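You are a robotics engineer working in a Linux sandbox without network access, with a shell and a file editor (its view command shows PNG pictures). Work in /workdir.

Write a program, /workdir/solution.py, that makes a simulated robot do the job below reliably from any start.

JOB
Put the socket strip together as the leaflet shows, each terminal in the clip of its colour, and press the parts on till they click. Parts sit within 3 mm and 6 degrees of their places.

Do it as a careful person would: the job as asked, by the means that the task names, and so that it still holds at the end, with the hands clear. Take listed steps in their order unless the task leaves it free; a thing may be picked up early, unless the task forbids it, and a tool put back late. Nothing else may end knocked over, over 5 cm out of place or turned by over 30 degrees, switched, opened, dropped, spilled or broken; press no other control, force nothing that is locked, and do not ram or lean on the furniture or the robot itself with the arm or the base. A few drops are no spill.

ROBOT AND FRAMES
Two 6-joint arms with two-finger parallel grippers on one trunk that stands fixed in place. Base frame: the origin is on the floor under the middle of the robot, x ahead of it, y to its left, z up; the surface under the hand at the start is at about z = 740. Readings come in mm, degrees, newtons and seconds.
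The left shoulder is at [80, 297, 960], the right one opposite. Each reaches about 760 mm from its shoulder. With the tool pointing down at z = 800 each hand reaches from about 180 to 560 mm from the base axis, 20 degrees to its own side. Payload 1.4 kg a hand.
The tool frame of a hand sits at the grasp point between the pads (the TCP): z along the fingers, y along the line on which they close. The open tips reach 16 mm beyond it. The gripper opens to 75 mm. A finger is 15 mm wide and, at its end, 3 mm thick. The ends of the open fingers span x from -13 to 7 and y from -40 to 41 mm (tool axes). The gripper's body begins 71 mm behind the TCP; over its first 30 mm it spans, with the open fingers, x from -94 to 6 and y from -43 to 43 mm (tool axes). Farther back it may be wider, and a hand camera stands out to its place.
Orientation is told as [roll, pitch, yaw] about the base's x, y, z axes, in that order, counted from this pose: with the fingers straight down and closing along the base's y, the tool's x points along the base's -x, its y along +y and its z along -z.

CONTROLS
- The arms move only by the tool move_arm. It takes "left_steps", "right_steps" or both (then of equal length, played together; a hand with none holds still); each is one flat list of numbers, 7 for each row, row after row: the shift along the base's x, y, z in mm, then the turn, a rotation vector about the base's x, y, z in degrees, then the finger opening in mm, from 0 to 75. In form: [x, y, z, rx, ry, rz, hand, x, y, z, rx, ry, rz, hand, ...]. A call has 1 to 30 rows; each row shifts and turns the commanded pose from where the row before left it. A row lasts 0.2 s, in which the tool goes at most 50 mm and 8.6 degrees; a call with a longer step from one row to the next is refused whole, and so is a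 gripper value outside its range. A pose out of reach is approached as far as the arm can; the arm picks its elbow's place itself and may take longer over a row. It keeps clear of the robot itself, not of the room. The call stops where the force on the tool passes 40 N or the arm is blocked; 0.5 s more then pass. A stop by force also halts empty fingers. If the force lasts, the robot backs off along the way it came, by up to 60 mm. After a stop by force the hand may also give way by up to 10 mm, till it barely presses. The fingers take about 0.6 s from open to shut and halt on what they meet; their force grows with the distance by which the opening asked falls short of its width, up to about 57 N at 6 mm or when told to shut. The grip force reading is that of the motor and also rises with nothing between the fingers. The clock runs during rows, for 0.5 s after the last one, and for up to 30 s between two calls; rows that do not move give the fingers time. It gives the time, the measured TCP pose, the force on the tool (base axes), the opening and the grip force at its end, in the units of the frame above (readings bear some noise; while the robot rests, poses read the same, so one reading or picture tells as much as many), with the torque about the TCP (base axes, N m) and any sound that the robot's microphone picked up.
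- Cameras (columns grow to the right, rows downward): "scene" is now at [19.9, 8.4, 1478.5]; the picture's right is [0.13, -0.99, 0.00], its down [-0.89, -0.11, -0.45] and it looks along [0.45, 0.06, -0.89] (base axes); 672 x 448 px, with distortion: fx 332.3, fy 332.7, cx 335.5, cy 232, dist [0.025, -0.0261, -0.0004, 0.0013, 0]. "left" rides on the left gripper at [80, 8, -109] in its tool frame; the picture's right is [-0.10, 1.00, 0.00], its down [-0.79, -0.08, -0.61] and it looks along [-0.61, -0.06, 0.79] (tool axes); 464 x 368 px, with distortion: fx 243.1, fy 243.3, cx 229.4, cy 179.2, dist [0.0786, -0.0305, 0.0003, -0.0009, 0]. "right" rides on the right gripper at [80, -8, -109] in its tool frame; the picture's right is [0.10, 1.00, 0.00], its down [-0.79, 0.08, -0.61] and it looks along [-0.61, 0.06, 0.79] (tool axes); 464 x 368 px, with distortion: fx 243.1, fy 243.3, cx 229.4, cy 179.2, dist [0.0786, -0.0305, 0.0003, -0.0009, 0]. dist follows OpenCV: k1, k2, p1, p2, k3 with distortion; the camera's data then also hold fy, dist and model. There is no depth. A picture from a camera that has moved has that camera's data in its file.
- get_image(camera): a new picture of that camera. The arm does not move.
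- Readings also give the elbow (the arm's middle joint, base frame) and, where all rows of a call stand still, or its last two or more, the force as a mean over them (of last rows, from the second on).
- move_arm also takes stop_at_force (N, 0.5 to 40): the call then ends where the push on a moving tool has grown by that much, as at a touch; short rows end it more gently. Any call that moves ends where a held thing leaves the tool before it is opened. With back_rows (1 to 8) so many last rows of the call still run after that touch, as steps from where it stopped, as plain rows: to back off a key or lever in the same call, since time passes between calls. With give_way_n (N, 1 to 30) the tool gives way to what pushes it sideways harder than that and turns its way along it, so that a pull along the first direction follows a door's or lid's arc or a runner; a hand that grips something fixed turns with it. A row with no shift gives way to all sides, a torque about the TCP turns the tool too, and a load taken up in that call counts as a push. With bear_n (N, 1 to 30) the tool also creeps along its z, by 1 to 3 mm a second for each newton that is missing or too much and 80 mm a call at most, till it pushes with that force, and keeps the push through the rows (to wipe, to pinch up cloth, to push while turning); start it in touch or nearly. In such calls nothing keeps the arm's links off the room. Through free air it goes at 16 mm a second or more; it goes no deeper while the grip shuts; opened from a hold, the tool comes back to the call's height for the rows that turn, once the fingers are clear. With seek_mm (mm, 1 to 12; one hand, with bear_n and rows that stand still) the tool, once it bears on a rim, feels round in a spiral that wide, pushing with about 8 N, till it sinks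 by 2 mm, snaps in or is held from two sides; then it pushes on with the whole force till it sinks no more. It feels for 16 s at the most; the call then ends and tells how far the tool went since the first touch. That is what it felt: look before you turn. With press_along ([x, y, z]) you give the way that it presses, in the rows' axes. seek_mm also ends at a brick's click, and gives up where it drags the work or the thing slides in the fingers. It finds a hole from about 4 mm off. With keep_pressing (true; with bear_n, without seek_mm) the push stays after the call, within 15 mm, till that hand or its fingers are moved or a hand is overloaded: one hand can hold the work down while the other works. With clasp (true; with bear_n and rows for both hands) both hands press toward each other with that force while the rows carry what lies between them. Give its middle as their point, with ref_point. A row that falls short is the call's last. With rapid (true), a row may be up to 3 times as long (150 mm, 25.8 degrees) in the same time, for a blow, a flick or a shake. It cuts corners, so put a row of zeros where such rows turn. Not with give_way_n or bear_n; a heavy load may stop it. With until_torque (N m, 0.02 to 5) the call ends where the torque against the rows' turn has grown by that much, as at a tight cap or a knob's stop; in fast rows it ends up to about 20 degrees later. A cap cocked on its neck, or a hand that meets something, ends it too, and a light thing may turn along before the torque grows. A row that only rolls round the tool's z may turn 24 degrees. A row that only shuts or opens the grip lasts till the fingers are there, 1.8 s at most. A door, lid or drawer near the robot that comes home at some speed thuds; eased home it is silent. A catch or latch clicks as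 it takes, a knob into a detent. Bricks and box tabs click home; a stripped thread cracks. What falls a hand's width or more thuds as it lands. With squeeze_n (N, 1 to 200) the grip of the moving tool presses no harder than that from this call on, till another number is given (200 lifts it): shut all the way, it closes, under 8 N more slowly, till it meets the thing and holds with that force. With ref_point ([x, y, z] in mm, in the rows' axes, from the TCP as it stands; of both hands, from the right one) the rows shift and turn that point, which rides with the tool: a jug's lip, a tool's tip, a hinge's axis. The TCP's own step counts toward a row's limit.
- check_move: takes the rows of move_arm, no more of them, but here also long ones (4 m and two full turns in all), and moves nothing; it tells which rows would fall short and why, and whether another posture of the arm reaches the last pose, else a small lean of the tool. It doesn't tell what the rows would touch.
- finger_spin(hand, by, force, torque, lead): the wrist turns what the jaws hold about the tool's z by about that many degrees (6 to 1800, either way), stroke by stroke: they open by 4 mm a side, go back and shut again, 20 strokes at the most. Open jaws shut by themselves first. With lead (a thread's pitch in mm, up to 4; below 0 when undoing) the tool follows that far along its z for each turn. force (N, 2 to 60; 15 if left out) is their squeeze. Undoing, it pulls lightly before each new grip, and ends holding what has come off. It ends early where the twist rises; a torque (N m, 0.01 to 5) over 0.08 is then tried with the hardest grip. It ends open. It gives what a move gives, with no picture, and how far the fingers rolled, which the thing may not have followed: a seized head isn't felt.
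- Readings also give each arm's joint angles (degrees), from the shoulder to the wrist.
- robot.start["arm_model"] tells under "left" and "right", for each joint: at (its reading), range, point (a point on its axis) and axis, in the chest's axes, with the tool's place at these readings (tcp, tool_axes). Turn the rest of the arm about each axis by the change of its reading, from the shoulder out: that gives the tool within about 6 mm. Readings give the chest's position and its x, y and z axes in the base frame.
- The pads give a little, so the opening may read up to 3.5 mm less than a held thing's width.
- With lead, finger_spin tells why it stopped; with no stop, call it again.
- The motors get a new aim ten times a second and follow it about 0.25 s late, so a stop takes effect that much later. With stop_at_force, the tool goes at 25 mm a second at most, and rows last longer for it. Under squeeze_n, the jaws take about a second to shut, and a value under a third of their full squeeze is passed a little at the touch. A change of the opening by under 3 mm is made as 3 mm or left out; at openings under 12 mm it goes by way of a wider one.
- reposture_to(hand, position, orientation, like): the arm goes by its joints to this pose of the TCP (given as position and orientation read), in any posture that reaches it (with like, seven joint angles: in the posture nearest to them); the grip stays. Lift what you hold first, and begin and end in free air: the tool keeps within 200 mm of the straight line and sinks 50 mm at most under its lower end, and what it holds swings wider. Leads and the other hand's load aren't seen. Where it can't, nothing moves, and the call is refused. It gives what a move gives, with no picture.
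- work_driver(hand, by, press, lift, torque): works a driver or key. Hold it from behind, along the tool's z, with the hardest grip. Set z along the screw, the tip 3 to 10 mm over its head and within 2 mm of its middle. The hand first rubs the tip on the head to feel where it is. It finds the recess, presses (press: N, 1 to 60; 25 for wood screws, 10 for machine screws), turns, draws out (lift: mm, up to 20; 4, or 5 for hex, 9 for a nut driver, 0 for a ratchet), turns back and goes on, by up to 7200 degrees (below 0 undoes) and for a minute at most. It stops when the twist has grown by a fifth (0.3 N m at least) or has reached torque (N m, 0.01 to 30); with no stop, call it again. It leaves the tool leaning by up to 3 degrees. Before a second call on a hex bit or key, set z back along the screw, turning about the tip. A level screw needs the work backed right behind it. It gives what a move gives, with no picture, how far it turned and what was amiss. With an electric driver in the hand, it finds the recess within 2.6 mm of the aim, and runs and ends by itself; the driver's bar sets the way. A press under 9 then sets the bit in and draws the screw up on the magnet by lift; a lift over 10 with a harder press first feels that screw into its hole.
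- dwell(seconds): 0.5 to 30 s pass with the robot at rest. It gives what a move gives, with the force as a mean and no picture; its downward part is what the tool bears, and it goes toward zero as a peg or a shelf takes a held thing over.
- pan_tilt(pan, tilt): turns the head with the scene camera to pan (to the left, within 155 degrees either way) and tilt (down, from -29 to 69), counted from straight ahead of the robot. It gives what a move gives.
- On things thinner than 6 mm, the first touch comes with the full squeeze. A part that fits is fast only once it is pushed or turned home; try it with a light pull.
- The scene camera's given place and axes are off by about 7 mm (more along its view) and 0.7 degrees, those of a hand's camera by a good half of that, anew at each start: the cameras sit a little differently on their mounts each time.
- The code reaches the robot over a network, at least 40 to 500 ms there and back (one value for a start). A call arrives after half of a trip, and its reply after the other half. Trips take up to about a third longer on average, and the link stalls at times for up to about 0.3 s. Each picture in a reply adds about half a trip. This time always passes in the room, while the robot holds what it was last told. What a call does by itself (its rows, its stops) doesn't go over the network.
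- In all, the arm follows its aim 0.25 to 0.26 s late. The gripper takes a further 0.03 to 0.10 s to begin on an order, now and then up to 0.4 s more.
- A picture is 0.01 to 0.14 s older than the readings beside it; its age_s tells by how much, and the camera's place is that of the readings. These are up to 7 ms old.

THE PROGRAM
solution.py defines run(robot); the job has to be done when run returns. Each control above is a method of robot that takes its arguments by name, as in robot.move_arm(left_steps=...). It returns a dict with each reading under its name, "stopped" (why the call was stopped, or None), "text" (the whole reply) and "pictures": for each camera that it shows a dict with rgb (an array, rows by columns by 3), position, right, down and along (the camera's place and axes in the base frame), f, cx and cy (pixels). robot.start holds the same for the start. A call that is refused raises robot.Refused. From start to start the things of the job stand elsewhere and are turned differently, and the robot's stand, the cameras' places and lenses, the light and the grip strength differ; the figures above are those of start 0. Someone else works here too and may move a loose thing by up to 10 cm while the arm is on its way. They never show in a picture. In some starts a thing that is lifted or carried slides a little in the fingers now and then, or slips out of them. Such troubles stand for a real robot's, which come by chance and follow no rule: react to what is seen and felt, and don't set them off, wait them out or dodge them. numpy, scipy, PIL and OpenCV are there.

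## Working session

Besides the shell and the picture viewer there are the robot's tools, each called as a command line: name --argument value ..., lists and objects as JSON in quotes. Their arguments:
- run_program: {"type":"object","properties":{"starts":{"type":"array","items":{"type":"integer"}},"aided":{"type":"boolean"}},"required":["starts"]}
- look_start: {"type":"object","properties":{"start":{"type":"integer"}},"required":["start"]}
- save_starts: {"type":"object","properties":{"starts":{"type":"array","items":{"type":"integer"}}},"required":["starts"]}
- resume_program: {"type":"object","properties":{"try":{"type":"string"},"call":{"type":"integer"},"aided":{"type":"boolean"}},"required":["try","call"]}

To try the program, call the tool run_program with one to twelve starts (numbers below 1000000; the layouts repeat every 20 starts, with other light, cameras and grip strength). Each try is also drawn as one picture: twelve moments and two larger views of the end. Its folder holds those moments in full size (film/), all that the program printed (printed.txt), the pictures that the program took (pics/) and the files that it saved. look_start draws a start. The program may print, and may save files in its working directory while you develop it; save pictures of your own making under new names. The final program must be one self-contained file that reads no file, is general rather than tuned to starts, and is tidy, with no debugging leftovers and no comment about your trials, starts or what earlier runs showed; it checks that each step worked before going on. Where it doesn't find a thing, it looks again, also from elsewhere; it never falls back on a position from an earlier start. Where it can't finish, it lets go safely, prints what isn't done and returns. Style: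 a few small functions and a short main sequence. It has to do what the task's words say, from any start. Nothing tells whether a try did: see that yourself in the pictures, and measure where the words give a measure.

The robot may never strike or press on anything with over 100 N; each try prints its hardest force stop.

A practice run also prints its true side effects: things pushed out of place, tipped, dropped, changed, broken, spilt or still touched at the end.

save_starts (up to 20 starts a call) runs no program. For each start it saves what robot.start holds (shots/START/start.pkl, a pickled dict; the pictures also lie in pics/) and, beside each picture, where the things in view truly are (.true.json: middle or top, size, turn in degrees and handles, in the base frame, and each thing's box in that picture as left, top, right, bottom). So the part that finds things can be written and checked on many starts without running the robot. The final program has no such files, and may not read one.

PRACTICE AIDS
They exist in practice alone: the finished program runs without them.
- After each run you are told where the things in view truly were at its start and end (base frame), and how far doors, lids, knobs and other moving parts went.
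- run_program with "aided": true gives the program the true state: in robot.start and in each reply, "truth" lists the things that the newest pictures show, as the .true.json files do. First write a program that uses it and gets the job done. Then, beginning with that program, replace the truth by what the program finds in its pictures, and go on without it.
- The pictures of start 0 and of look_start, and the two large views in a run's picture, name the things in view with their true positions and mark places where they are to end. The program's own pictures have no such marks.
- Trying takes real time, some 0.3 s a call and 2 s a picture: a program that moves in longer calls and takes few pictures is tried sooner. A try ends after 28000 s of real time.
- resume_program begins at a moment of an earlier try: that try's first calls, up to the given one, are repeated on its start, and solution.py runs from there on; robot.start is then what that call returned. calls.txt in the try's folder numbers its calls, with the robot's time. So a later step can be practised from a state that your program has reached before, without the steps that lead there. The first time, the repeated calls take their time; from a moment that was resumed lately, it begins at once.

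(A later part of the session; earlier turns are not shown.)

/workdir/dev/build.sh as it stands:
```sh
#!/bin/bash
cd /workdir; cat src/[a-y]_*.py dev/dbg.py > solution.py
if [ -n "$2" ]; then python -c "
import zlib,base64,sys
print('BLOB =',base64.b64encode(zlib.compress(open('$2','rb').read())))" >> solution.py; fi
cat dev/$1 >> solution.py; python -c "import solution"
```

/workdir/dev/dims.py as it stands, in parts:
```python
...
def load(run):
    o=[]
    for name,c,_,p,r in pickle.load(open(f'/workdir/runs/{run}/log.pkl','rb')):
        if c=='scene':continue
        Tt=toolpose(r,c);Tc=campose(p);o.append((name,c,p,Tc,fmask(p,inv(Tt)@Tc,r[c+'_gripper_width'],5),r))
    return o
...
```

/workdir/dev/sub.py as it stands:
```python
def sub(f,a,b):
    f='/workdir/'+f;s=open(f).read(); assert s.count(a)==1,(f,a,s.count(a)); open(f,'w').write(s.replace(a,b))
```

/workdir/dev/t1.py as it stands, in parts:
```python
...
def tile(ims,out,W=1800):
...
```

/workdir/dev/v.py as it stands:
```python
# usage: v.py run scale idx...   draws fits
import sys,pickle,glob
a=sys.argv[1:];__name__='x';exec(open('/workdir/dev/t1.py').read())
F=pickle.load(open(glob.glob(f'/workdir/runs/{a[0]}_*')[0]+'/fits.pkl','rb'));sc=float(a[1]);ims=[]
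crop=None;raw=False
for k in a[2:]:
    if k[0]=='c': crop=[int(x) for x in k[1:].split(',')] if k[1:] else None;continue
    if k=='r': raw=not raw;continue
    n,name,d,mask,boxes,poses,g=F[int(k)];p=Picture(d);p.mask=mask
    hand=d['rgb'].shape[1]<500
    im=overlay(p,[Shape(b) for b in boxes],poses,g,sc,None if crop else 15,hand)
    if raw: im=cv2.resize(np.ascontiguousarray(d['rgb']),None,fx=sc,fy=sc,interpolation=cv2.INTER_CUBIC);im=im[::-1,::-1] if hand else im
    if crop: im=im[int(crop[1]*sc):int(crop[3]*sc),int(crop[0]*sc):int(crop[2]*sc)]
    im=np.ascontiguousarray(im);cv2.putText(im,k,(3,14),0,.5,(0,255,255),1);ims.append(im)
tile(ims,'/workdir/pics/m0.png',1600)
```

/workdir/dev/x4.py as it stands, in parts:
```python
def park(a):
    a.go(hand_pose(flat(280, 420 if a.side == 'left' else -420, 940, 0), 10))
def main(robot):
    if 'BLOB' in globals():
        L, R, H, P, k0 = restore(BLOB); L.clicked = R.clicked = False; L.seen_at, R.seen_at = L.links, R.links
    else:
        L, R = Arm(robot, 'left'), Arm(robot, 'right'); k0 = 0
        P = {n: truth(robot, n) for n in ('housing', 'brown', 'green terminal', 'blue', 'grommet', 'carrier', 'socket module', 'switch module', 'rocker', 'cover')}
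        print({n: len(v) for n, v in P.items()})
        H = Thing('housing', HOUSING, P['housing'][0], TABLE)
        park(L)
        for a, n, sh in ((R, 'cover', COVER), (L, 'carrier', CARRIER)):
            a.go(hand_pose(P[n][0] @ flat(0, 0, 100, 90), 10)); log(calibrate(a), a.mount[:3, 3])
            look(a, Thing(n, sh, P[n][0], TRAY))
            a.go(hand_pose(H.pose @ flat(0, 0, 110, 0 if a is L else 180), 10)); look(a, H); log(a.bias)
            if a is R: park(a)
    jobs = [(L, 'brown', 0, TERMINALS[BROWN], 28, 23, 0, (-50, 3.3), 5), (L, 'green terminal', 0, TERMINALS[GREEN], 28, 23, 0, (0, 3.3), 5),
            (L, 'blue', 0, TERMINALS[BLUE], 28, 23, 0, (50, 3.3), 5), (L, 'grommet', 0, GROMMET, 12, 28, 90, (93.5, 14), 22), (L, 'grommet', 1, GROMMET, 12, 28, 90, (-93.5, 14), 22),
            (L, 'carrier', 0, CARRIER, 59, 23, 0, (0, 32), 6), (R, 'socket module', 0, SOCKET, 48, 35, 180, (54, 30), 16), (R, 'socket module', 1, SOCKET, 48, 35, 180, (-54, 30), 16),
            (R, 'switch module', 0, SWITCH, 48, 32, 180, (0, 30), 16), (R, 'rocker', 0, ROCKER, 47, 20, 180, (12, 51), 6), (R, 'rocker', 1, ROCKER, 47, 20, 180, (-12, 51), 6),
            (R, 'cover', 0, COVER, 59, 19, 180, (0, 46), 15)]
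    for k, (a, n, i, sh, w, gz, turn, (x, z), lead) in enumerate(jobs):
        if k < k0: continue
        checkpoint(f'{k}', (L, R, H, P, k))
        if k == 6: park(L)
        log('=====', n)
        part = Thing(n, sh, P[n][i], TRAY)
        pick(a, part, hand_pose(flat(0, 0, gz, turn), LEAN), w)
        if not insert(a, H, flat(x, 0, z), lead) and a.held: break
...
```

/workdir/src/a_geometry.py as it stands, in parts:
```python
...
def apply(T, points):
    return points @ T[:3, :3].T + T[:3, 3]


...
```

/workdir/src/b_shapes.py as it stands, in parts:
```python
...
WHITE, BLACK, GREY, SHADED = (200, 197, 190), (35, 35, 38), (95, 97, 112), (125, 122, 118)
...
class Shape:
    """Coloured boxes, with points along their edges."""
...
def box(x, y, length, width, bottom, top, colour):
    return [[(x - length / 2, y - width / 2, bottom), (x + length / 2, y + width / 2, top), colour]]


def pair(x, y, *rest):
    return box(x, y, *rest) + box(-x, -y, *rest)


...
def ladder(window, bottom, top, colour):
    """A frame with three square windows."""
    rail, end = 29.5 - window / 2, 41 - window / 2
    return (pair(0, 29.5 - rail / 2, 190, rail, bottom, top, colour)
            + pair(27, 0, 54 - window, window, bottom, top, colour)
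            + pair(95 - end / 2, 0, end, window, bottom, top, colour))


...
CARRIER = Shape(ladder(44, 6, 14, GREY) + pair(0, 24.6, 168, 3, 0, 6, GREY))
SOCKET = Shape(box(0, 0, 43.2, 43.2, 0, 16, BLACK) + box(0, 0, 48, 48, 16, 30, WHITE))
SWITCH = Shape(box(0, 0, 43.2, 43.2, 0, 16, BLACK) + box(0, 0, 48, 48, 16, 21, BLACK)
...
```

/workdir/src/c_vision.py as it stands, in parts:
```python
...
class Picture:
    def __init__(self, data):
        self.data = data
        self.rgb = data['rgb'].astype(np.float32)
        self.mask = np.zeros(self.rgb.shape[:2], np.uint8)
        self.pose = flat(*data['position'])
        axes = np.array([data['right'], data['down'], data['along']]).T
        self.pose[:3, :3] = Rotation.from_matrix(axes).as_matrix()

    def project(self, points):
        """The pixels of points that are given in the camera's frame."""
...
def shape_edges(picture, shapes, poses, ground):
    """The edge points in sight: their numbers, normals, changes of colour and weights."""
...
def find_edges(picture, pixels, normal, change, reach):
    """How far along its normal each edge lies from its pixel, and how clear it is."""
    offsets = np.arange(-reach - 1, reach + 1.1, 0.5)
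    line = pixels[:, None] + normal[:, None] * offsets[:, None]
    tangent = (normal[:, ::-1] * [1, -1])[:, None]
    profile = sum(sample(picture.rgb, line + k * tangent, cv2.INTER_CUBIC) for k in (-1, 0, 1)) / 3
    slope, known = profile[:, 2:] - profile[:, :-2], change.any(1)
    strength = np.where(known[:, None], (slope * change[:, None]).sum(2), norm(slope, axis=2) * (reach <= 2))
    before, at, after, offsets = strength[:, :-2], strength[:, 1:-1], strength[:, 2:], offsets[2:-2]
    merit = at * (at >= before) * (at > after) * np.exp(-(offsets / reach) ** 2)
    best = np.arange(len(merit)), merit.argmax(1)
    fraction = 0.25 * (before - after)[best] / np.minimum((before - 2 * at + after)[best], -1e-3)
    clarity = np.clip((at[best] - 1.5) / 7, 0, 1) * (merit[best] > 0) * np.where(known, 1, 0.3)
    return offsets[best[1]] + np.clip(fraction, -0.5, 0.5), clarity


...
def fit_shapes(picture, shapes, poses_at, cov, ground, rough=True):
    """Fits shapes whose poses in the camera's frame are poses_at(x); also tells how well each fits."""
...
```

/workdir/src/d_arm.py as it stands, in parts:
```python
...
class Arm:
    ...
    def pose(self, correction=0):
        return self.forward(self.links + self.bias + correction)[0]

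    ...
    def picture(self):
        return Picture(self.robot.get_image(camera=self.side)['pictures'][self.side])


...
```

```bash
cd /workdir && cat runs/014_start14/printed.txt; grep -v ' fit ' runs/014_start14/log.txt | cut -c1-150
```

```text
[0] checkpoint 3
[0] ===== grommet
[8] grasp err [-0.03 -0.69 -0.83  0.05  0.08  0.06]
[9] closed pose [388.95 379.03 772.73] [ -0.07 -10.08   2.21] lag [ 0.38  1.15  0.6  -0.84  0.29  0.56] F [-0.3, 0.1, 3.9] w 11.20  
[17] LAND grommet 0 off [0. 0. 0.] miss [ 0.28 -0.75 22.72 -0.4  -0.16 -0.  ] F [1.8, -0.9, 5.3]
[20] LAND grommet 1 off [0. 0. 0.] miss [ 0.26  1.18 22.76  0.1  -0.14  0.05] F [-0.1, 0.9, 5.6]
[23] LAND grommet 2 off [ 0.   -1.18 -0.  ] miss [ 0.63  0.05 18.91 -0.06  0.03  0.04] F [-0.5, 0.0, 2.0]
[25] DOWN [ 0.57 -0.45  0.35  0.02 -0.11 -0.03] [0.9, -0.4, 1.5]
[26] BEAR 8 [-0.3  -0.67 -0.68  0.02  0.08 -0.01] [1.9, -1.7, 12.4] False
[27] BEAR 12 [-0.89 -0.56 -1.17  0.12  0.18 -0.03] [2.5, -1.8, 15.9] False
[28] BEAR 16 [-0.85 -0.51 -1.8   0.08  0.21 -0.03] [1.5, -1.8, 19.9] False
[29] BEAR 20 [-2.34 -1.34 -2.7   0.11  0.38 -0.01] [0.1, -0.8, 23.1] False
[30] BEAR 24 [-3.55 -2.22 -4.08 -0.03  0.61 -0.01] [0.3, -0.2, 27.0] False
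[31] BEAR 28 [-5.42 -4.08 -8.55 -0.39  0.97 -0.05] [2.1, -3.1, 29.7] False
[33] HOME [ 0.56 -0.38  0.08  0.33 -0.28  0.05]
[37] checkpoint 4
[37] ===== grommet
[45] grasp err [ 0.76 -0.1  -0.14 -0.04 -0.    0.18]
[46] closed pose [388.32 287.99 771.79] [ -0.01 -10.21   2.25] lag [ 0.51  1.31  0.13 -0.44  0.53  0.83] F [0.9, 0.7, 3.4] w 11.20  
[54] LAND grommet 0 off [0. 0. 0.] miss [-0.01 -0.57 22.63 -0.06 -0.08  0.14] F [-1.1, -1.2, 5.4]
[57] LAND grommet 1 off [0. 0. 0.] miss [-0.85 -0.43 17.43 -0.07  0.29  0.14] F [0.0, -0.9, 2.3]
[59] DOWN [-0.77 -0.82  0.57 -0.05  0.32  0.18] [0.3, 0.2, 5.1]
[60] BEAR 8 [-1.03 -0.82  0.15 -0.08  0.43  0.18] [-2.2, 1.2, 11.0] False
[61] BEAR 12 [-1.39 -1.4  -0.25 -0.14  0.56  0.16] [-0.5, 0.5, 14.3] False
[62] BEAR 16 [-1.56 -1.81 -0.45 -0.18  0.57  0.16] [1.2, 0.0, 21.2] False
[63] BEAR 20 [-2.14 -2.84 -0.88 -0.28  0.66  0.17] [0.8, 0.5, 23.4] False
[64] BEAR 24 [-2.86 -4.58 -1.94 -0.54  0.77  0.13] [-0.5, 0.7, 25.8] False
[65] BEAR 28 [-3.93 -6.71 -5.21 -1.08  1.05  0.06] [1.8, -0.1, 31.1] False
[67] HOME [-0.53 -0.77  0.72  0.1   0.41  0.25]
[71] checkpoint 5
[71] ===== carrier
[79] grasp err [ 0.18 -0.09 -0.54 -0.08  0.15 -0.  ]
[80] closed pose [493.59 335.11 767.15] [  0.15  -9.93 -88.43] lag [ 0.43  1.63  0.05 -0.55  0.46  0.67] F [0.9, 0.9, 3.7] w 57.80  
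[88] LAND carrier 0 off [0. 0. 0.] miss [-1.07 -1.28  6.32 -0.1   0.09  0.01] F [-1.5, -1.3, 4.9]
[91] LAND carrier 1 off [0. 0. 0.] miss [-1.02  0.68  2.44  0.36  0.   -0.07] F [0.7, 0.8, 1.5]
[93] DOWN [-1.05  0.77  2.16  0.48  0.13 -0.07] [1.3, 0.4, 4.5]
[94] BEAR 8 [-1.26  0.48  1.76  0.48  0.13 -0.07] [0.8, -1.3, 11.1] False
[95] BEAR 12 [-1.52  0.56  1.55  0.5   0.21 -0.08] [0.7, -1.1, 14.8] False
[96] BEAR 16 [-1.63  0.5   1.12  0.45  0.26 -0.08] [0.0, -1.0, 19.4] False
[97] !! snap None
[97] BEAR 20 [-2.54 -0.72 -0.38  0.37  0.33 -0.1 ] [0.6, 0.3, 22.8] True
[99] HOME [-1.44  0.46  0.99  0.71  0.08 -0.09]
[103] checkpoint 6
[104] ===== socket module
[112] grasp err [-0.57  0.06 -1.43 -0.11  0.34 -0.21]
[113] closed pose [ 367.7  -111.59  780.12] [ -0.24 -10.13  87.07] lag [-0.35  1.09  0.47 -0.45 -0.55  0.37] F [-1.0, 0.7, 3.0] w 46.90  
[121] LAND socket module 0 off [0. 0. 0.] miss [ 0.35 -0.06 17.7  -0.18 -0.14 -0.37] F [0.8, -0.6, 6.5]
[124] LAND socket module 1 off [0. 0. 0.] miss [-0.13  0.78 15.7   0.13  0.    0.02] F [0.3, 0.4, 6.1]
[127] LAND socket module 2 off [ 1.18  0.   -0.  ] miss [ 1.2   0.8  16.18  0.11 -0.09  0.03] F [-1.3, -0.6, 5.0]
[130] LAND socket module 3 off [-1.18 -0.    0.  ] miss [-0.39 -0.39 16.4  -0.4   0.01 -0.14] F [-0.2, -0.2, 5.8]
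[133] LAND socket module 4 off [ 0. -1. -0.] miss [ 1.78 -2.29 14.59 -0.32 -0.24 -0.23] F [0.7, -0.3, 3.7]
[136] LAND socket module 5 off [-0.  1.  0.] miss [ 0.82  0.41 15.97 -0.25 -0.06  0.11] F [-0.9, 0.9, 5.8]
[139] LAND socket module 6 off [ 2.36  0.   -0.  ] miss [ 5.84 -3.08 15.54 -0.69 -1.21 -0.09] F [1.3, 2.3, 6.7]
[142] LAND socket module 7 off [-2.36 -0.    0.  ] miss [-0.85  0.76 16.11 -0.21 -0.06 -0.22] F [-0.1, 0.1, 5.7]
[145] LAND socket module 8 off [0. 0. 0.] miss [ 2.85 -4.02 15.9  -0.93 -0.69 -0.  ] F [1.5, 1.1, 6.7]
```

```bash
cd /workdir && cat > dev/tr.py <<'E'
# tr.py run name from to : truth of a part in the housing's frame at each picture
import pickle,sys,glob,numpy as np
C=pickle.load(open(glob.glob(f'/workdir/runs/{sys.argv[1]}_*')[0]+'/calls.pkl','rb'))
for n,name,kw,o in C:
    if name=='get_image' and int(sys.argv[3])<=n<=int(sys.argv[4]):
        H=[t for t in o['truth'] if 'housing' in t['name']]
        if not H: continue
        H=H[0];a=np.radians(H['yaw']);R=np.array([[np.cos(a),np.sin(a)],[-np.sin(a),np.cos(a)]])
        print(n,[((R@(np.array(t['centre'][:2])-H['centre'][:2])).round(1).tolist(),t['foot_top_z'][0]-740,t['yaw']-H['yaw'],t['tilt']) for t in o['truth'] if sys.argv[2] in t['name'] and np.hypot(*(np.array(t['centre'][:2])-H['centre'][:2]))<120])
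E
python dev/tr.py 014 'socket module' 110 150; grep ' fit ' runs/014_start14/log.txt | tail -15 | cut -c1-170; python dev/v.py 014 3 c130,130,350,290 33 35 36 r 35 36 37
```

```text
110 []
112 []
117 [([49.9, 2.6], 68.0, 1.0, 1)]
119 [([50.8, 4.7], 59.0, 1.0, 0)]
121 [([51.8, 4.7], 46.0, 1.0, 1)]
124 [([51.9, 3.7], 46.0, 1.0, 0)]
127 [([52.9, 3.8], 46.0, 1.0, 0)]
130 [([52.9, 2.8], 46.0, 1.0, 1)]
133 [([55.0, 0.9], 44.0, 1.0, 1)]
136 [([52.9, 2.8], 46.0, 1.0, 1)]
139 [([59.1, -0.9], 45.0, 1.0, 2)]
142 [([52.9, 2.8], 46.0, 1.0, 1)]
145 [([56.2, -2.1], 45.0, 1.0, 1)]
[103]    fit 30 housing [ 0.05  0.06  0.03  0.27  0.07 -0.   -1.92  2.48  0.57] score [0.56] [268.]
[108]    fit 31 socket module [ 0.05 -0.26  0.3  -0.04  0.09  0.22 -3.63  5.14 -0.85] score [0.97] [98.]
[110]    fit 32 socket module [ 0.01 -0.4   0.33 -0.15  0.06  0.03 -0.02  0.01 -0.07] score [0.94] [103.]
[112]    fit 33 socket module [ 0.   -0.09  0.08 -0.03  0.06  0.   -0.21  0.04 -0.08] score [0.91] [105.]
[117]    fit 34 housing [ 0.01  0.08  0.27 -0.23 -0.   -0.04  4.47 -3.2  -0.95  0.07  0.09  0.13 -0.1  -0.19  0.05] score [0.41 0.9 ] [184.  54.]
[119]    fit 35 housing [ 0.    0.37 -0.25 -0.14  0.07 -0.15  2.29 -2.43 -0.77  0.03 -0.02  0.08 -0.04  0.03  0.03] score [0.33 0.78] [192.  66.]
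[121]    fit 36 housing [-0.03  0.46 -0.38 -0.24 -0.01 -0.37  1.54 -1.74 -0.57  0.04 -0.02  0.   -0.06  0.04  0.03] score [0.31 0.74] [214.  66.]
[124]    fit 37 housing [-0.12 -0.27 -0.06 -0.47 -0.21 -0.66 -0.42 -0.18 -0.37  0.08 -0.05 -0.08  0.01 -0.02 -0.02] score [0.16 0.58] [200.  68.]
[127]    fit 38 housing [ 0.01  0.45 -0.37 -0.14  0.   -0.31  1.55 -1.57 -0.53  0.08  0.   -0.08 -0.03 -0.01  0.02] score [0.27 0.63] [214.  64.]
[130]    fit 39 housing [-0.01  0.44 -0.35 -0.18 -0.01 -0.32  1.47 -1.57 -0.52  0.05 -0.11 -0.08  0.01 -0.03  0.01] score [0.31 0.65] [215.  65.]
[133]    fit 40 housing [ 0.03  0.49 -0.42 -0.05  0.09 -0.23  1.65 -1.66 -0.5   0.08 -0.11 -0.06  0.02 -0.02 -0.02] score [0.37 0.74] [210.  50.]
[136]    fit 41 housing [ 0.04  0.44 -0.31 -0.18  0.02 -0.09  1.52 -1.33 -0.36  0.03 -0.04 -0.09 -0.03 -0.03  0.02] score [0.28 0.6 ] [213.  65.]
[139]    fit 42 housing [ 0.05  0.47 -0.28 -0.13  0.05 -0.07  1.52 -1.32 -0.36  0.07 -0.04 -0.07 -0.02 -0.01  0.  ] score [0.32 0.74] [195.  50.]
[142]    fit 43 housing [ 0.05  0.36 -0.22 -0.2  -0.   -0.03  1.28 -0.97 -0.24  0.03 -0.02 -0.07 -0.02 -0.03  0.03] score [0.3  0.62] [212.  65.]
[145]    fit 44 housing [ 0.08  0.38 -0.22 -0.11  0.03 -0.03  1.32 -0.93 -0.24  0.06  0.05 -0.08 -0.07 -0.02  0.03] score [0.31 0.78] [206.  51.]
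```

View /workdir/pics/m0.png

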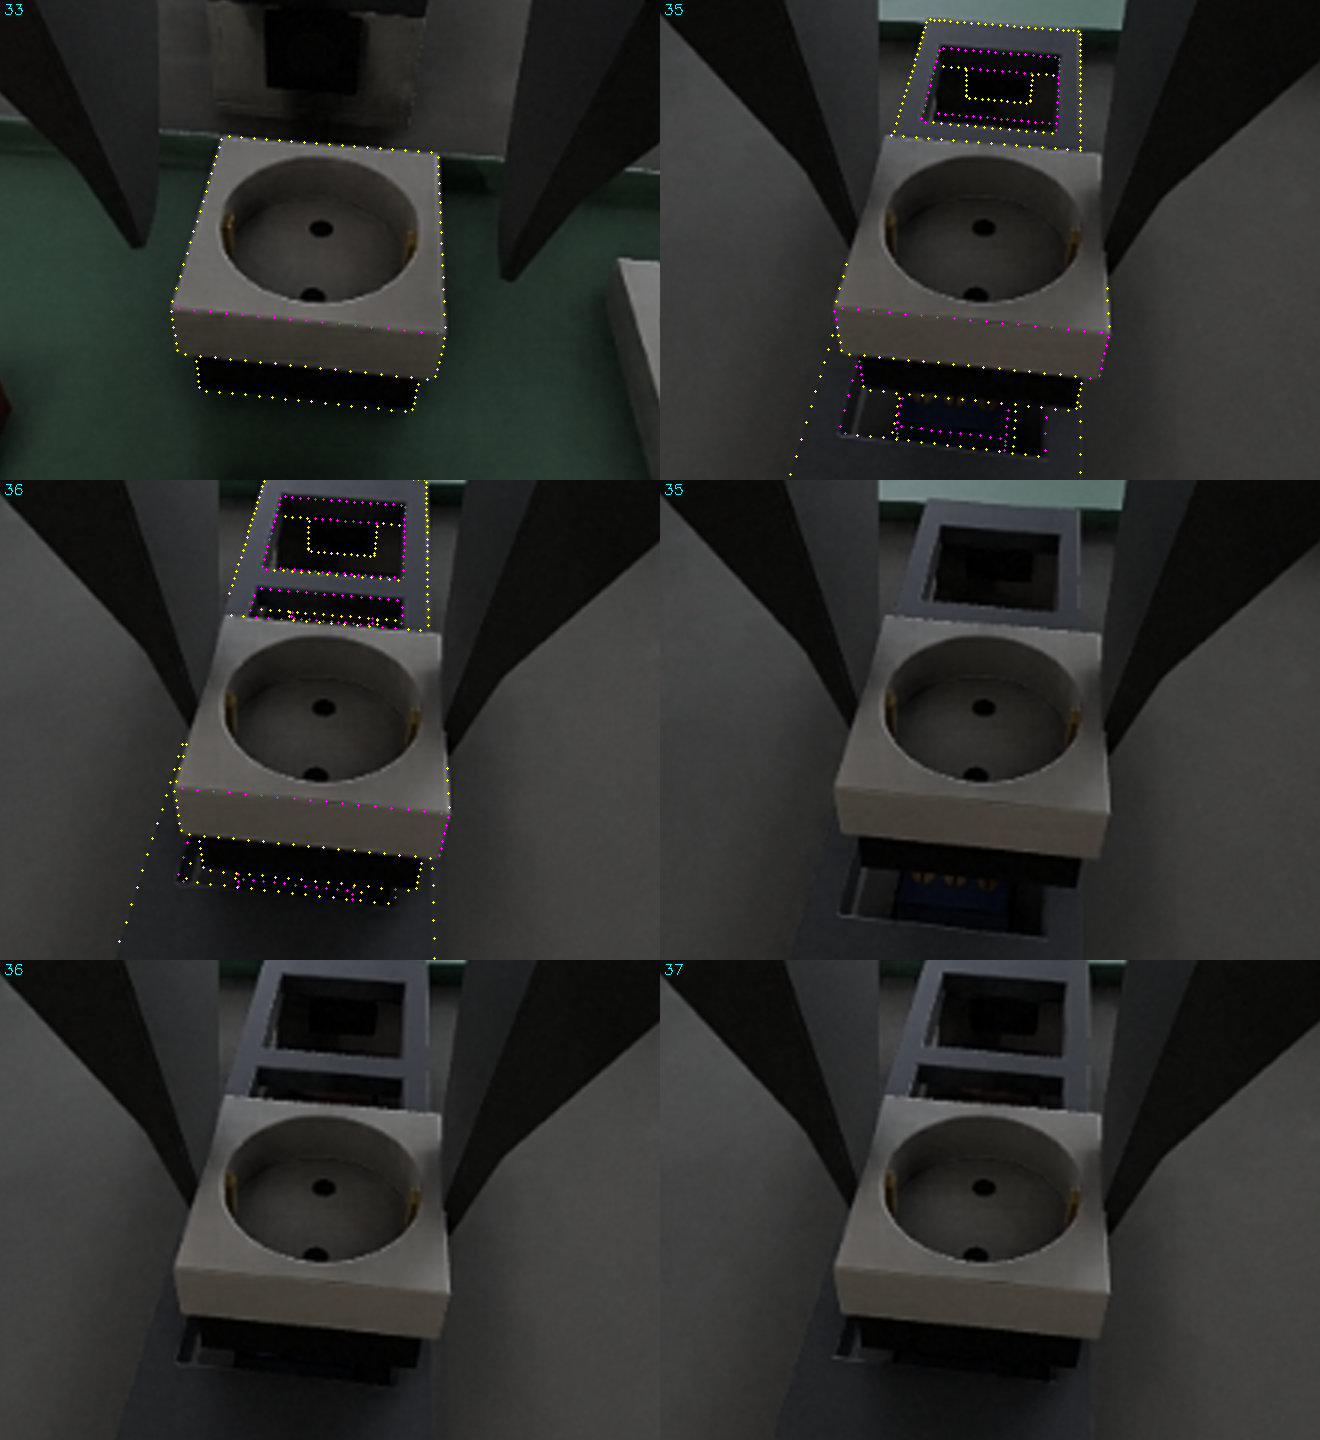

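```bash
cd /workdir && cat > /tmp/n.py <<'E'
import pickle,numpy as np,cv2
np.set_printoptions(linewidth=200,suppress=True,precision=1)
def rep(tag,rgb):
    f=rgb.astype(np.float32);g=cv2.blur(f,(5,5)).mean(2)
    s=cv2.blur(f,(1,3));d=(s[:,1:]-s[:,:-1]);lum=d.sum(2)/3**.5;ch=(d[...,2]-d[...,0])/2**.5;g=g[:,1:]
    print(tag,'pct',np.percentile(g,[10,50,90,99]),'lum',np.array([1.48*np.median(abs(lum[m])) if (m:=(g>a)&(g<=b)).sum()>300 else 0 for a,b in((0,25),(25,50),(50,90),(90,150),(150,250))]),'chroma',np.array([1.48*np.median(abs(ch[m])) if (m:=(g>a)&(g<=b)).sum()>300 else 0 for a,b in((0,25),(25,50),(50,90),(90,150),(150,250))]))
F=pickle.load(open('runs/014_start14/fits.pkl','rb'))
for i in (2,5,28,33,36): rep(i,F[i][2]['rgb'])
for s in range(0,20,2):
    st=pickle.load(open(f'shots/{s}/start.pkl','rb'))
    for c in('scene','right'): rep(f'{s} {c}',st['pictures'][c]['rgb'])
ims=[cv2.resize(pickle.load(open(f'shots/{s}/start.pkl','rb'))['pictures']['scene']['rgb'][110:360,100:570],None,fx=.68,fy=.68,interpolation=cv2.INTER_AREA) for s in range(20)]
cv2.imwrite('pics/m0.png',np.vstack([np.hstack(ims[i:i+4]) for i in range(0,20,4)])[...,::-1])
E
python /tmp/n.py
```

```text
2 pct [ 39.9 108.8 171.2 254.5] lum [2.3 2.  4.  2.3 2.3] chroma [0.3 0.3 0.7 0.7 0.7]
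5 pct [ 32.9  76.3 133.6 177.1] lum [2.3 2.3 2.3 2.6 2.8] chroma [0.7 0.7 0.7 0.7 0.7]
28 pct [ 35.2  88.6 118.2 142.9] lum [2.  2.3 2.6 2.  4.3] chroma [0.7 0.7 0.7 0.7 0.7]
33 pct [ 11.   41.5  79.5 117.2] lum [1.4 1.7 1.7 2.  0. ] chroma [0.3 0.3 0.3 0.3 0. ]
36 pct [ 12.1  57.3 101.5 130.5] lum [1.4 1.7 1.4 2.  0. ] chroma [0.3 0.3 0.3 0.3 0. ]
0 scene pct [ 28.   69.4 189.9 226.1] lum [1.7 1.7 2.3 3.1 2.3] chroma [0.3 0.3 0.3 0.7 0.3]
0 right pct [ 38.7  81.5 150.4 219.7] lum [1.7 1.4 2.  1.7 3.1] chroma [0.3 0.3 0.3 0.3 0.3]
2 scene pct [ 27.5  70.4 161.6 217.5] lum [3.4 3.4 3.7 4.  3.7] chroma [0.7 0.7 1.  1.  0.7]
2 right pct [ 30.7  90.7 131.3 182.8] lum [3.7 3.4 4.3 3.7 4.8] chroma [0.7 1.  1.  0.7 1. ]
4 scene pct [ 36.5  83.7 166.9 254.8] lum [2.3 1.7 2.  2.8 3.4] chroma [0.3 0.3 0.3 0.3 0.3]
4 right pct [ 29.9  86.4 107.1 152.8] lum [1.4 1.1 1.7 1.4 2.8] chroma [0.3 0.3 0.3 0.3 0.3]
6 scene pct [ 28.1  73.7 178.6 213.7] lum [1.4 1.1 2.  1.7 1.4] chroma [0.3 0.3 0.3 0.3 0.3]
6 right pct [ 34.4  95.5 156.1 242.5] lum [3.7 3.4 4.6 4.  4. ] chroma [1.  0.7 1.  1.  1. ]
8 scene pct [ 28.9  73.  200.3 221.6] lum [3.1 3.7 3.7 4.8 3.4] chroma [0.7 0.7 0.7 1.  0.7]
8 right pct [ 34.5  92.3 147.5 248.1] lum [2.3 2.  3.4 2.6 3.4] chroma [0.7 0.3 0.7 0.7 0.7]
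10 scene pct [ 30.9  83.1 193.2 242.9] lum [1.7 1.4 2.3 3.1 2.3] chroma [0.3 0.3 0.3 0.3 0.3]
10 right pct [ 34.7  92.2 170.4 254.1] lum [3.7 3.7 5.1 4.3 5.4] chroma [1. 1. 1. 1. 1.]
12 scene pct [ 29.9  75.5 179.9 247.2] lum [1.7 1.4 2.  2.8 2. ] chroma [0.3 0.3 0.3 0.3 0.3]
12 right pct [ 34.6  97.1 122.5 180.8] lum [2.  1.7 3.1 1.7 2.8] chroma [0.3 0.3 0.7 0.3 0.7]
14 scene pct [ 31.1  79.6 200.6 241.9] lum [1.7 1.4 2.  2.6 2.3] chroma [0.3 0.3 0.3 0.3 0.3]
14 right pct [ 12.3  41.8  81.3 141.6] lum [1.4 1.7 1.7 1.4 0. ] chroma [0.3 0.3 0.3 0.3 0. ]
16 scene pct [ 33.3  80.7 214.6 254.4] lum [3.4 2.6 3.4 4.6 3.7] chroma [0.7 0.7 0.7 0.7 0.7]
16 right pct [ 28.3  71.9 131.1 221.7] lum [2.6 3.4 3.4 3.4 3.1] chroma [0.7 0.7 0.7 0.7 0.7]
18 scene pct [ 36.4  84.9 176.1 253.6] lum [2.3 1.7 2.3 2.8 2.8] chroma [0.3 0.3 0.3 0.7 0.3]
18 right pct [ 34.4 101.2 128.4 167.9] lum [3.1 3.1 4.6 3.1 4.3] chroma [0.7 0.7 1.  0.7 0.7]
```

View /workdir/pics/m0.png

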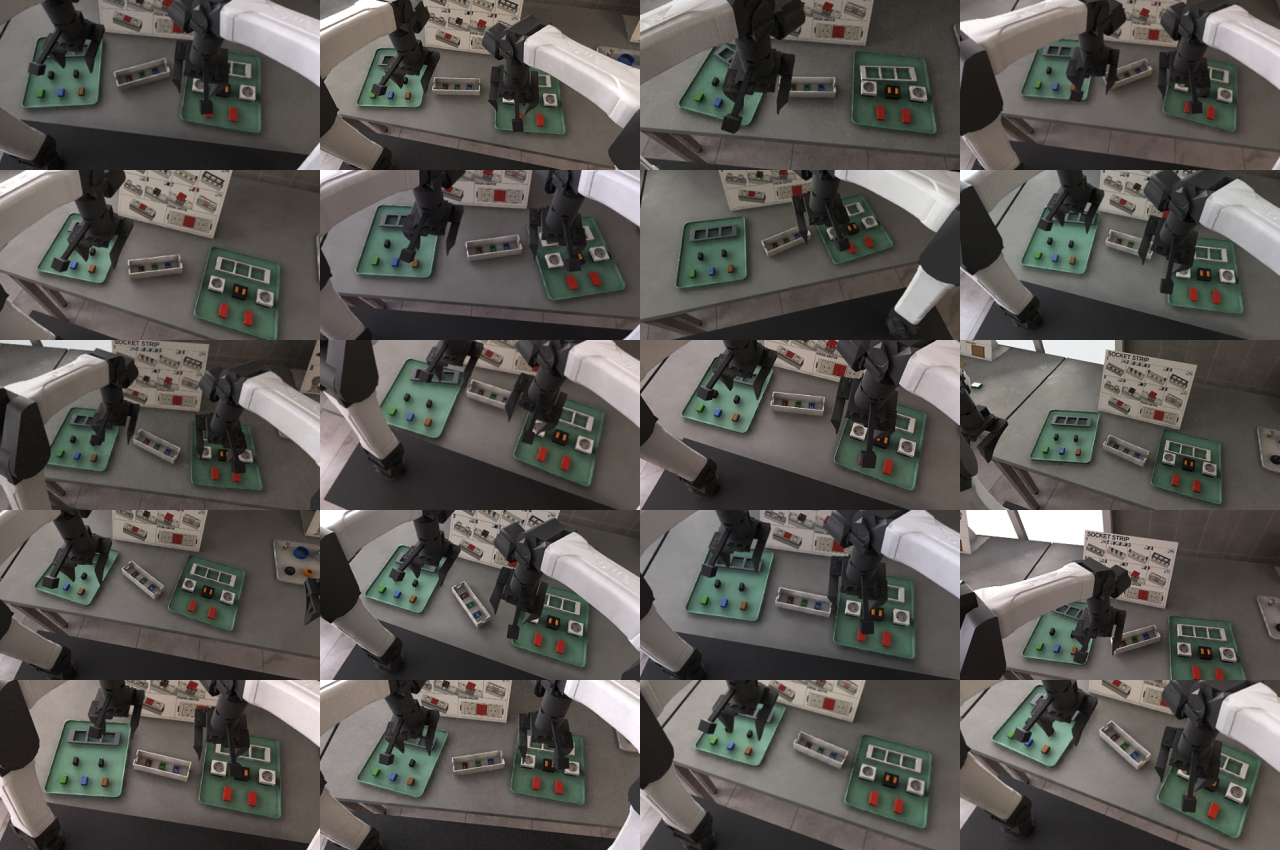

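```bash
cd /workdir && cat > dev/refit.py <<'E'
# refit.py run scale [crop] idx[:SHAPE[,SHAPE]] ... : refits stored pictures with the present code from disturbed poses
import sys,pickle,glob
a=sys.argv[1:];__name__='x';exec(open('/workdir/dev/t1.py').read())
def load(run): return pickle.load(open(glob.glob(f'/workdir/runs/{run}_*')[0]+'/fits.pkl','rb'))
def draw(p,shapes,poses,g,sc,crop):
    pts=lambda x:np.vstack([apply(T,s.points) for s,T in zip(shapes,poses)])
    idx,n,ch,w=shape_edges(p,shapes,poses,g);uv=p.project(pts(0))[idx];off,cl=find_edges(p,uv,n,ch,1.5)
    im=cv2.resize(np.ascontiguousarray((255*(np.clip(p.data['rgb']/np.percentile(p.data['rgb'],99),0,1))**.7).astype(np.uint8)),None,fx=sc,fy=sc,interpolation=cv2.INTER_CUBIC)
    for (u,v),c,o,k in zip(uv,ch,off,cl):
        ok=k>.2 and abs(o)<.8
        cv2.circle(im,(int(round((u+.5)*sc-.5)),int(round((v+.5)*sc-.5))),1,((0,255,0) if ok else (255,0,0)) if c.any() else ((0,200,255) if ok else (0,0,255)),-1)
    im=im[::-1,::-1] if p.rgb.shape[1]<500 else im
    return np.ascontiguousarray(im[int(crop[1]*sc):int(crop[3]*sc),int(crop[0]*sc):int(crop[2]*sc)])
if a:
  F=load(a[0]);sc=float(a[1]);crop=[130,100,350,340];ims=[];rng=np.random.default_rng(1)
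  for k in a[2:]:
    if k[0]=='c': crop=[int(x) for x in k[1:].split(',')];continue
    if k[0]=='R': F=load(k[1:]);continue
    k,_,names=k.partition(':');n,name,d,mask,boxes,poses,g=F[int(k)];p=Picture(d);p.mask=mask
    shapes=[Shape(b) for b in boxes]
    for i,s in enumerate(names.split(',')):
        if s: shapes[i]=eval(s)
    res=[]
    for t in range(5):
        x0=rng.normal(size=6)*[3,3,.7,.2,.2,1.2]*(t>0)
        f=lambda x:[poses[0]@pose(x0+x)]+poses[1:]
        x,cov,fo,ex=fit_shapes(p,shapes,f,np.diag([5,5,1,.3,.3,2.])**2,g);res.append(x0+x)
        if t==0: P=f(x);s0=(fo/(ex+3),ex.round(),np.sqrt(np.diag(cov)))
    print(k,name,'score',*s0,'mean',np.mean(res,0),'sd',np.std(res,0))
    im=draw(p,shapes,P,g,sc,crop);cv2.putText(im,k,(3,14),0,.5,(0,255,255),1);ims.append(im)
  tile(ims,'/workdir/pics/m0.png',1500)
E
python - <<'E'
exec(open('dev/sub.py').read())
sub('src/b_shapes.py',"SOCKET =","""CLOSED = Shape(box(0, 0, 190, 59, 0, 38, WHITE) + pair(93.5, 0, 12, 26, 14, 38, BLACK)
               + ladder(44, 38, 46, GREY) + box(0, 0, 153, 45, 38, 45.5, BLACK))
SOCKET =""")
E
python dev/refit.py 014 2.2 30:CLOSED 34:CLOSED 35:CLOSED 36:CLOSED 37:CLOSED 25
python - <<'E'
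exec(open('dev/sub.py').read())
sub('src/c_vision.py',"""        self.mask = np.zeros""","""        steps = np.diff(cv2.blur(self.rgb, (1, 5)), axis=1)
        self.grain = 0.5 + 2.5 * np.median(abs(steps.mean(2)))
        self.mask = np.zeros""")
sub('src/c_vision.py',"for k in (-1, 0, 1)) / 3","for k in range(-2, 3)) / 5")
sub('src/c_vision.py',"""    clarity = np.clip((at[best] - 1.5) / 7, 0, 1) *""","""    grain = picture.grain * np.where(known, np.hypot(change.sum(1) / 1.8, 0.3), 1)
    clarity = np.clip((at[best] / grain - 0.8) / 4, 0, 1) *""")
E
python dev/refit.py 014 2.2 30:CLOSED 34:CLOSED 35:CLOSED 36:CLOSED 37:CLOSED 25
```

```text
30 housing score [0.6] [218.] [0.41 0.25 0.55 0.29 0.24 0.17] mean [-0.38 -0.13 -0.18 -0.04  0.24 -0.2 ] sd [0.12 0.05 0.12 0.07 0.08 0.01]
34 housing score [0.55 0.91] [168.  51.] [0.29 0.28 0.4  0.28 0.16 0.14] mean [ 0.34  0.09  1.21 -0.08  0.11  0.01] sd [0.11 0.04 0.11 0.06 0.07 0.  ]
35 housing score [0.57 0.91] [186.  51.] [0.28 0.26 0.33 0.27 0.16 0.13] mean [ 0.19  0.11  0.93  0.03  0.2  -0.02] sd [0.17 0.05 0.15 0.06 0.09 0.01]
36 housing score [0.57 0.93] [195.  53.] [0.27 0.25 0.29 0.27 0.15 0.12] mean [ 0.08 -0.02  0.73  0.01  0.28  0.03] sd [0.07 0.03 0.09 0.03 0.04 0.01]
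37 housing score [0.49 0.7 ] [197.  50.] [0.29 0.25 0.31 0.27 0.17 0.12] mean [-2.01 -0.21  3.01  0.01  0.5   0.31] sd [3.05 0.07 1.87 0.16 0.27 0.16]
25 housing score [0.86 0.41] [166. 183.] [0.26 0.1  0.41 0.25 0.2  0.1 ] mean [-0.34  0.    0.53 -0.05  0.3  -0.  ] sd [0.17 0.03 0.28 0.12 0.12 0.02]
30 housing score [0.82] [218.] [0.36 0.23 0.48 0.28 0.23 0.14] mean [-0.37 -0.1  -0.21 -0.03  0.25 -0.12] sd [0.1  0.05 0.09 0.07 0.07 0.01]
34 housing score [0.86 0.93] [168.  51.] [0.27 0.25 0.35 0.26 0.15 0.11] mean [ 0.11 -0.    1.1  -0.08  0.18  0.06] sd [0.12 0.04 0.13 0.05 0.07 0.01]
35 housing score [0.85 0.91] [186.  51.] [0.26 0.24 0.3  0.26 0.14 0.11] mean [ 0.03 -0.    0.72  0.02  0.16  0.04] sd [0.16 0.06 0.15 0.06 0.09 0.02]
36 housing score [0.88 0.93] [195.  53.] [0.26 0.22 0.27 0.25 0.14 0.09] mean [-0.1  -0.17  0.5  -0.01  0.18  0.12] sd [0.07 0.03 0.08 0.03 0.04 0.  ]
37 housing score [0.85 0.72] [197.  50.] [0.26 0.22 0.28 0.25 0.14 0.09] mean [-1.13 -0.2   3.68  0.04  0.62  0.25] sd [1.74 0.1  0.95 0.15 0.13 0.02]
25 housing score [0.86 0.65] [166. 183.] [0.27 0.1  0.41 0.25 0.2  0.09] mean [-0.34  0.    0.56 -0.06  0.3   0.  ] sd [0.18 0.03 0.28 0.12 0.12 0.01]
```

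View /workdir/pics/m0.png

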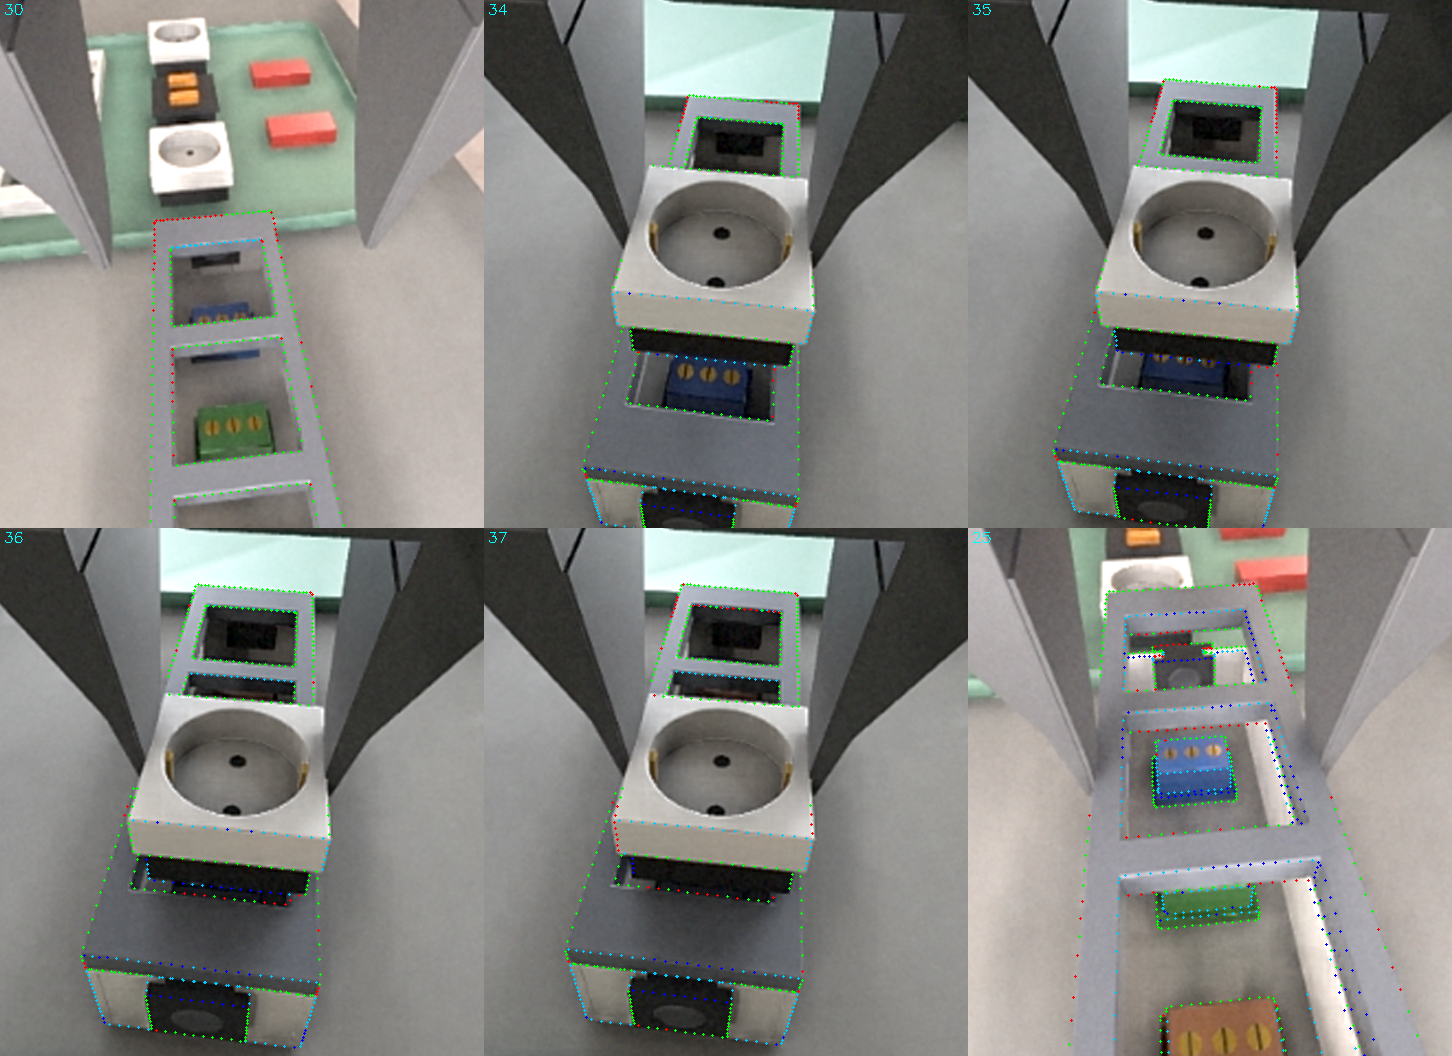

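```bash
cd /workdir && ls runs/014_start14/*.pkl; wc -l runs/014_start14/calls.txt; sed -n '1,2p;111,114p' runs/014_start14/calls.txt | cut -c1-120; python - <<'E'
exec(open('dev/sub.py').read())
sub('dev/x4.py',"        if k == 6: park(L)\n","        if k == 6: park(L); H.shape = CLOSED\n")
E
dev/build.sh x4.py runs/014_start14/ck_6_103.pkl
```

```text
runs/014_start14/calls.pkl
runs/014_start14/ck_3_0.pkl
runs/014_start14/ck_4_37.pkl
runs/014_start14/ck_5_71.pkl
runs/014_start14/ck_6_103.pkl
runs/014_start14/fits.pkl
257 runs/014_start14/calls.txt
1 2.6 s move_arm
2 5.6 s move_arm
111 201.5 s get_image
112 203.1 s move_arm
113 207.3 s move_arm
114 209.2 s move_arm
```

resume_program --try "014_start14" --call 214 --aided true

```text
start 14: the program ran to its end; ended at 468 s after 39 calls; force stops 0; side effects: strip module1 is still touched; picture: runs/015_start14/film.png
truly, at the start (base frame, mm): socket housing middle [360.0, 55.0, 759.0], turned -93.0 degrees; cable grommet middle [381.0, 377.0, 756.0], turned -89.0 degrees; cable grommet middle [383.0, 287.0, 756.0], turned -89.0 degrees; brown terminal middle [314.0, 261.0, 752.0], turned -89.0 degrees; green terminal middle [311.0, 401.0, 752.0], turned -89.0 degrees; blue terminal middle [312.0, 331.0, 752.0], turned -89.0 degrees; carrier frame middle [487.0, 334.0, 751.0], turned -89.0 degrees; socket module middle [362.0, -115.0, 759.0], turned -92.0 degrees; socket module middle [356.0, -274.0, 759.0], turned -92.0 degrees; switch module middle [359.0, -194.0, 757.0], turned -92.0 degrees; switch rocker middle [281.0, -151.0, 750.0], turned -92.0 degrees; switch rocker middle [278.0, -231.0, 750.0], turned -92.0 degrees; cover frame middle [454.0, -198.0, 750.0], turned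 -92.0 degrees; green terminal tray middle [412.0, 333.0, 746.0], turned -89.0 degrees; green module tray middle [379.0, -195.0, 746.0], turned -92.0 degrees; socket leaflet middle [680.0, 60.0, 873.0], turned -90.0 degrees
truly, at the end (base frame, mm): socket housing middle [363.0, 55.0, 759.0], turned -93.0 degrees; cable grommet middle [357.0, -39.0, 766.0], turned -93.0 degrees; brown terminal middle [365.0, 105.0, 753.0], turned -93.0 degrees; green terminal middle [363.0, 55.0, 753.0], turned -93.0 degrees; blue terminal middle [360.0, 5.0, 753.0], turned -93.0 degrees; carrier frame middle [363.0, 55.0, 779.0], turned -93.0 degrees; socket module middle [360.0, 1.0, 785.0], turned -93.0 degrees; socket module middle [357.0, -275.0, 838.0], turned -92.0 degrees; switch module middle [359.0, -195.0, 757.0], turned -92.0 degrees; switch rocker middle [281.0, -151.0, 750.0], turned -92.0 degrees; switch rocker middle [278.0, -231.0, 750.0], turned -92.0 degrees; cover frame middle [454.0, -198.0, 750.0], turned -92.0 degrees; green module tray middle [379.0, -195.0, 746.0], turned -92.0 degrees; green terminal tray middle [412.0, 333.0, 746.0], turned -89.0 degrees; spray rose middle [540.0, -555.0, 754.0], turned -90.0 degrees; white parts tray middle [600.0, -630.0, 746.0], turned -90.0 degrees
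Traceback (most recent call last):
  File "solution.py", line 663, in run
    try: main(REC[0])
         ~~~~^^^^^^^^
  File "solution.py", line 699, in main
    if not insert(a, H, flat(x, 0, z), lead) and a.held: break
           ~~~~~~^^^^^^^^^^^^^^^^^^^^^^^^^^^
  File "solution.py", line 573, in insert
    arm.go(goal(890 - goal(0)[2, 3]))
    ~~~~~~^^^^^^^^^^^^^^^^^^^^^^^^^^^
  File "solution.py", line 450, in go
    self.follow(self.path_to(goal, pace), **options)
    ~~~~~~~~~~~^^^^^^^^^^^^^^^^^^^^^^^^^^^^^^^^^^^^^
  File "solution.py", line 421, in follow
    target = self.inverse(goal, links + self.bias) - self.bias
             ~~~~~~~~~~~~~~~~~~~~~~~~~~~~~~~~~~~~~~^~~~~~~~~~~
TypeError: unsupported operand type(s) for -: 'NoneType' and 'float'
```

```bash
cd /workdir && cat runs/015_start14/printed.txt; grep -v ' fit ' runs/015_start14/log.txt | cut -c1-130 | grep -v 'grasp err\|checkpoint'
```

```text
Traceback (most recent call last):
  File "solution.py", line 663, in run
    try: main(REC[0])
         ~~~~^^^^^^^^
  File "solution.py", line 699, in main
    if not insert(a, H, flat(x, 0, z), lead) and a.held: break
           ~~~~~~^^^^^^^^^^^^^^^^^^^^^^^^^^^
  File "solution.py", line 573, in insert
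    arm.go(goal(890 - goal(0)[2, 3]))
    ~~~~~~^^^^^^^^^^^^^^^^^^^^^^^^^^^
  File "solution.py", line 450, in go
    self.follow(self.path_to(goal, pace), **options)
    ~~~~~~~~~~~^^^^^^^^^^^^^^^^^^^^^^^^^^^^^^^^^^^^^
  File "solution.py", line 421, in follow
    target = self.inverse(goal, links + self.bias) - self.bias
             ~~~~~~~~~~~~~~~~~~~~~~~~~~~~~~~~~~~~~~^~~~~~~~~~~
TypeError: unsupported operand type(s) for -: 'NoneType' and 'float'
[1] ===== socket module
[10] closed pose [ 367.94 -111.1   780.54] [ -0.44 -10.36  87.07] lag [-0.29  1.07  0.36 -0.37 -0.55  0.48] F [-1.4, -0.5, 3.0] w 
[18] LAND socket module 0 off [0. 0. 0.] miss [-0.12  0.8  12.22 -0.01  0.06 -0.22] F [0.1, -0.5, 1.4]
[20] DOWN [-0.5   0.45  0.75  0.03  0.16 -0.21] [0.9, -0.7, 4.2]
[21] BEAR 8 [ 0.02  0.02 -0.44 -0.09  0.02 -0.21] [0.9, 0.2, 10.2] False
[22] BEAR 12 [ 0.27 -0.19 -1.35 -0.16 -0.07 -0.21] [-0.6, -0.9, 13.3] False
[23] !! snap None
[23] BEAR 16 [ 0.91 -0.74 -3.15 -0.21 -0.12 -0.21] [1.0, 1.0, 19.5] True
[25] HOME [-0.21  0.13 -0.39  0.02  0.01 -0.18]
[29] ===== socket module
[38] closed pose [ 362.17 -277.36  779.39] [ -0.25 -10.13  87.08] lag [-0.34  0.92  0.33 -0.31 -0.56  0.39] F [-0.8, 1.0, 3.3] w 4
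```

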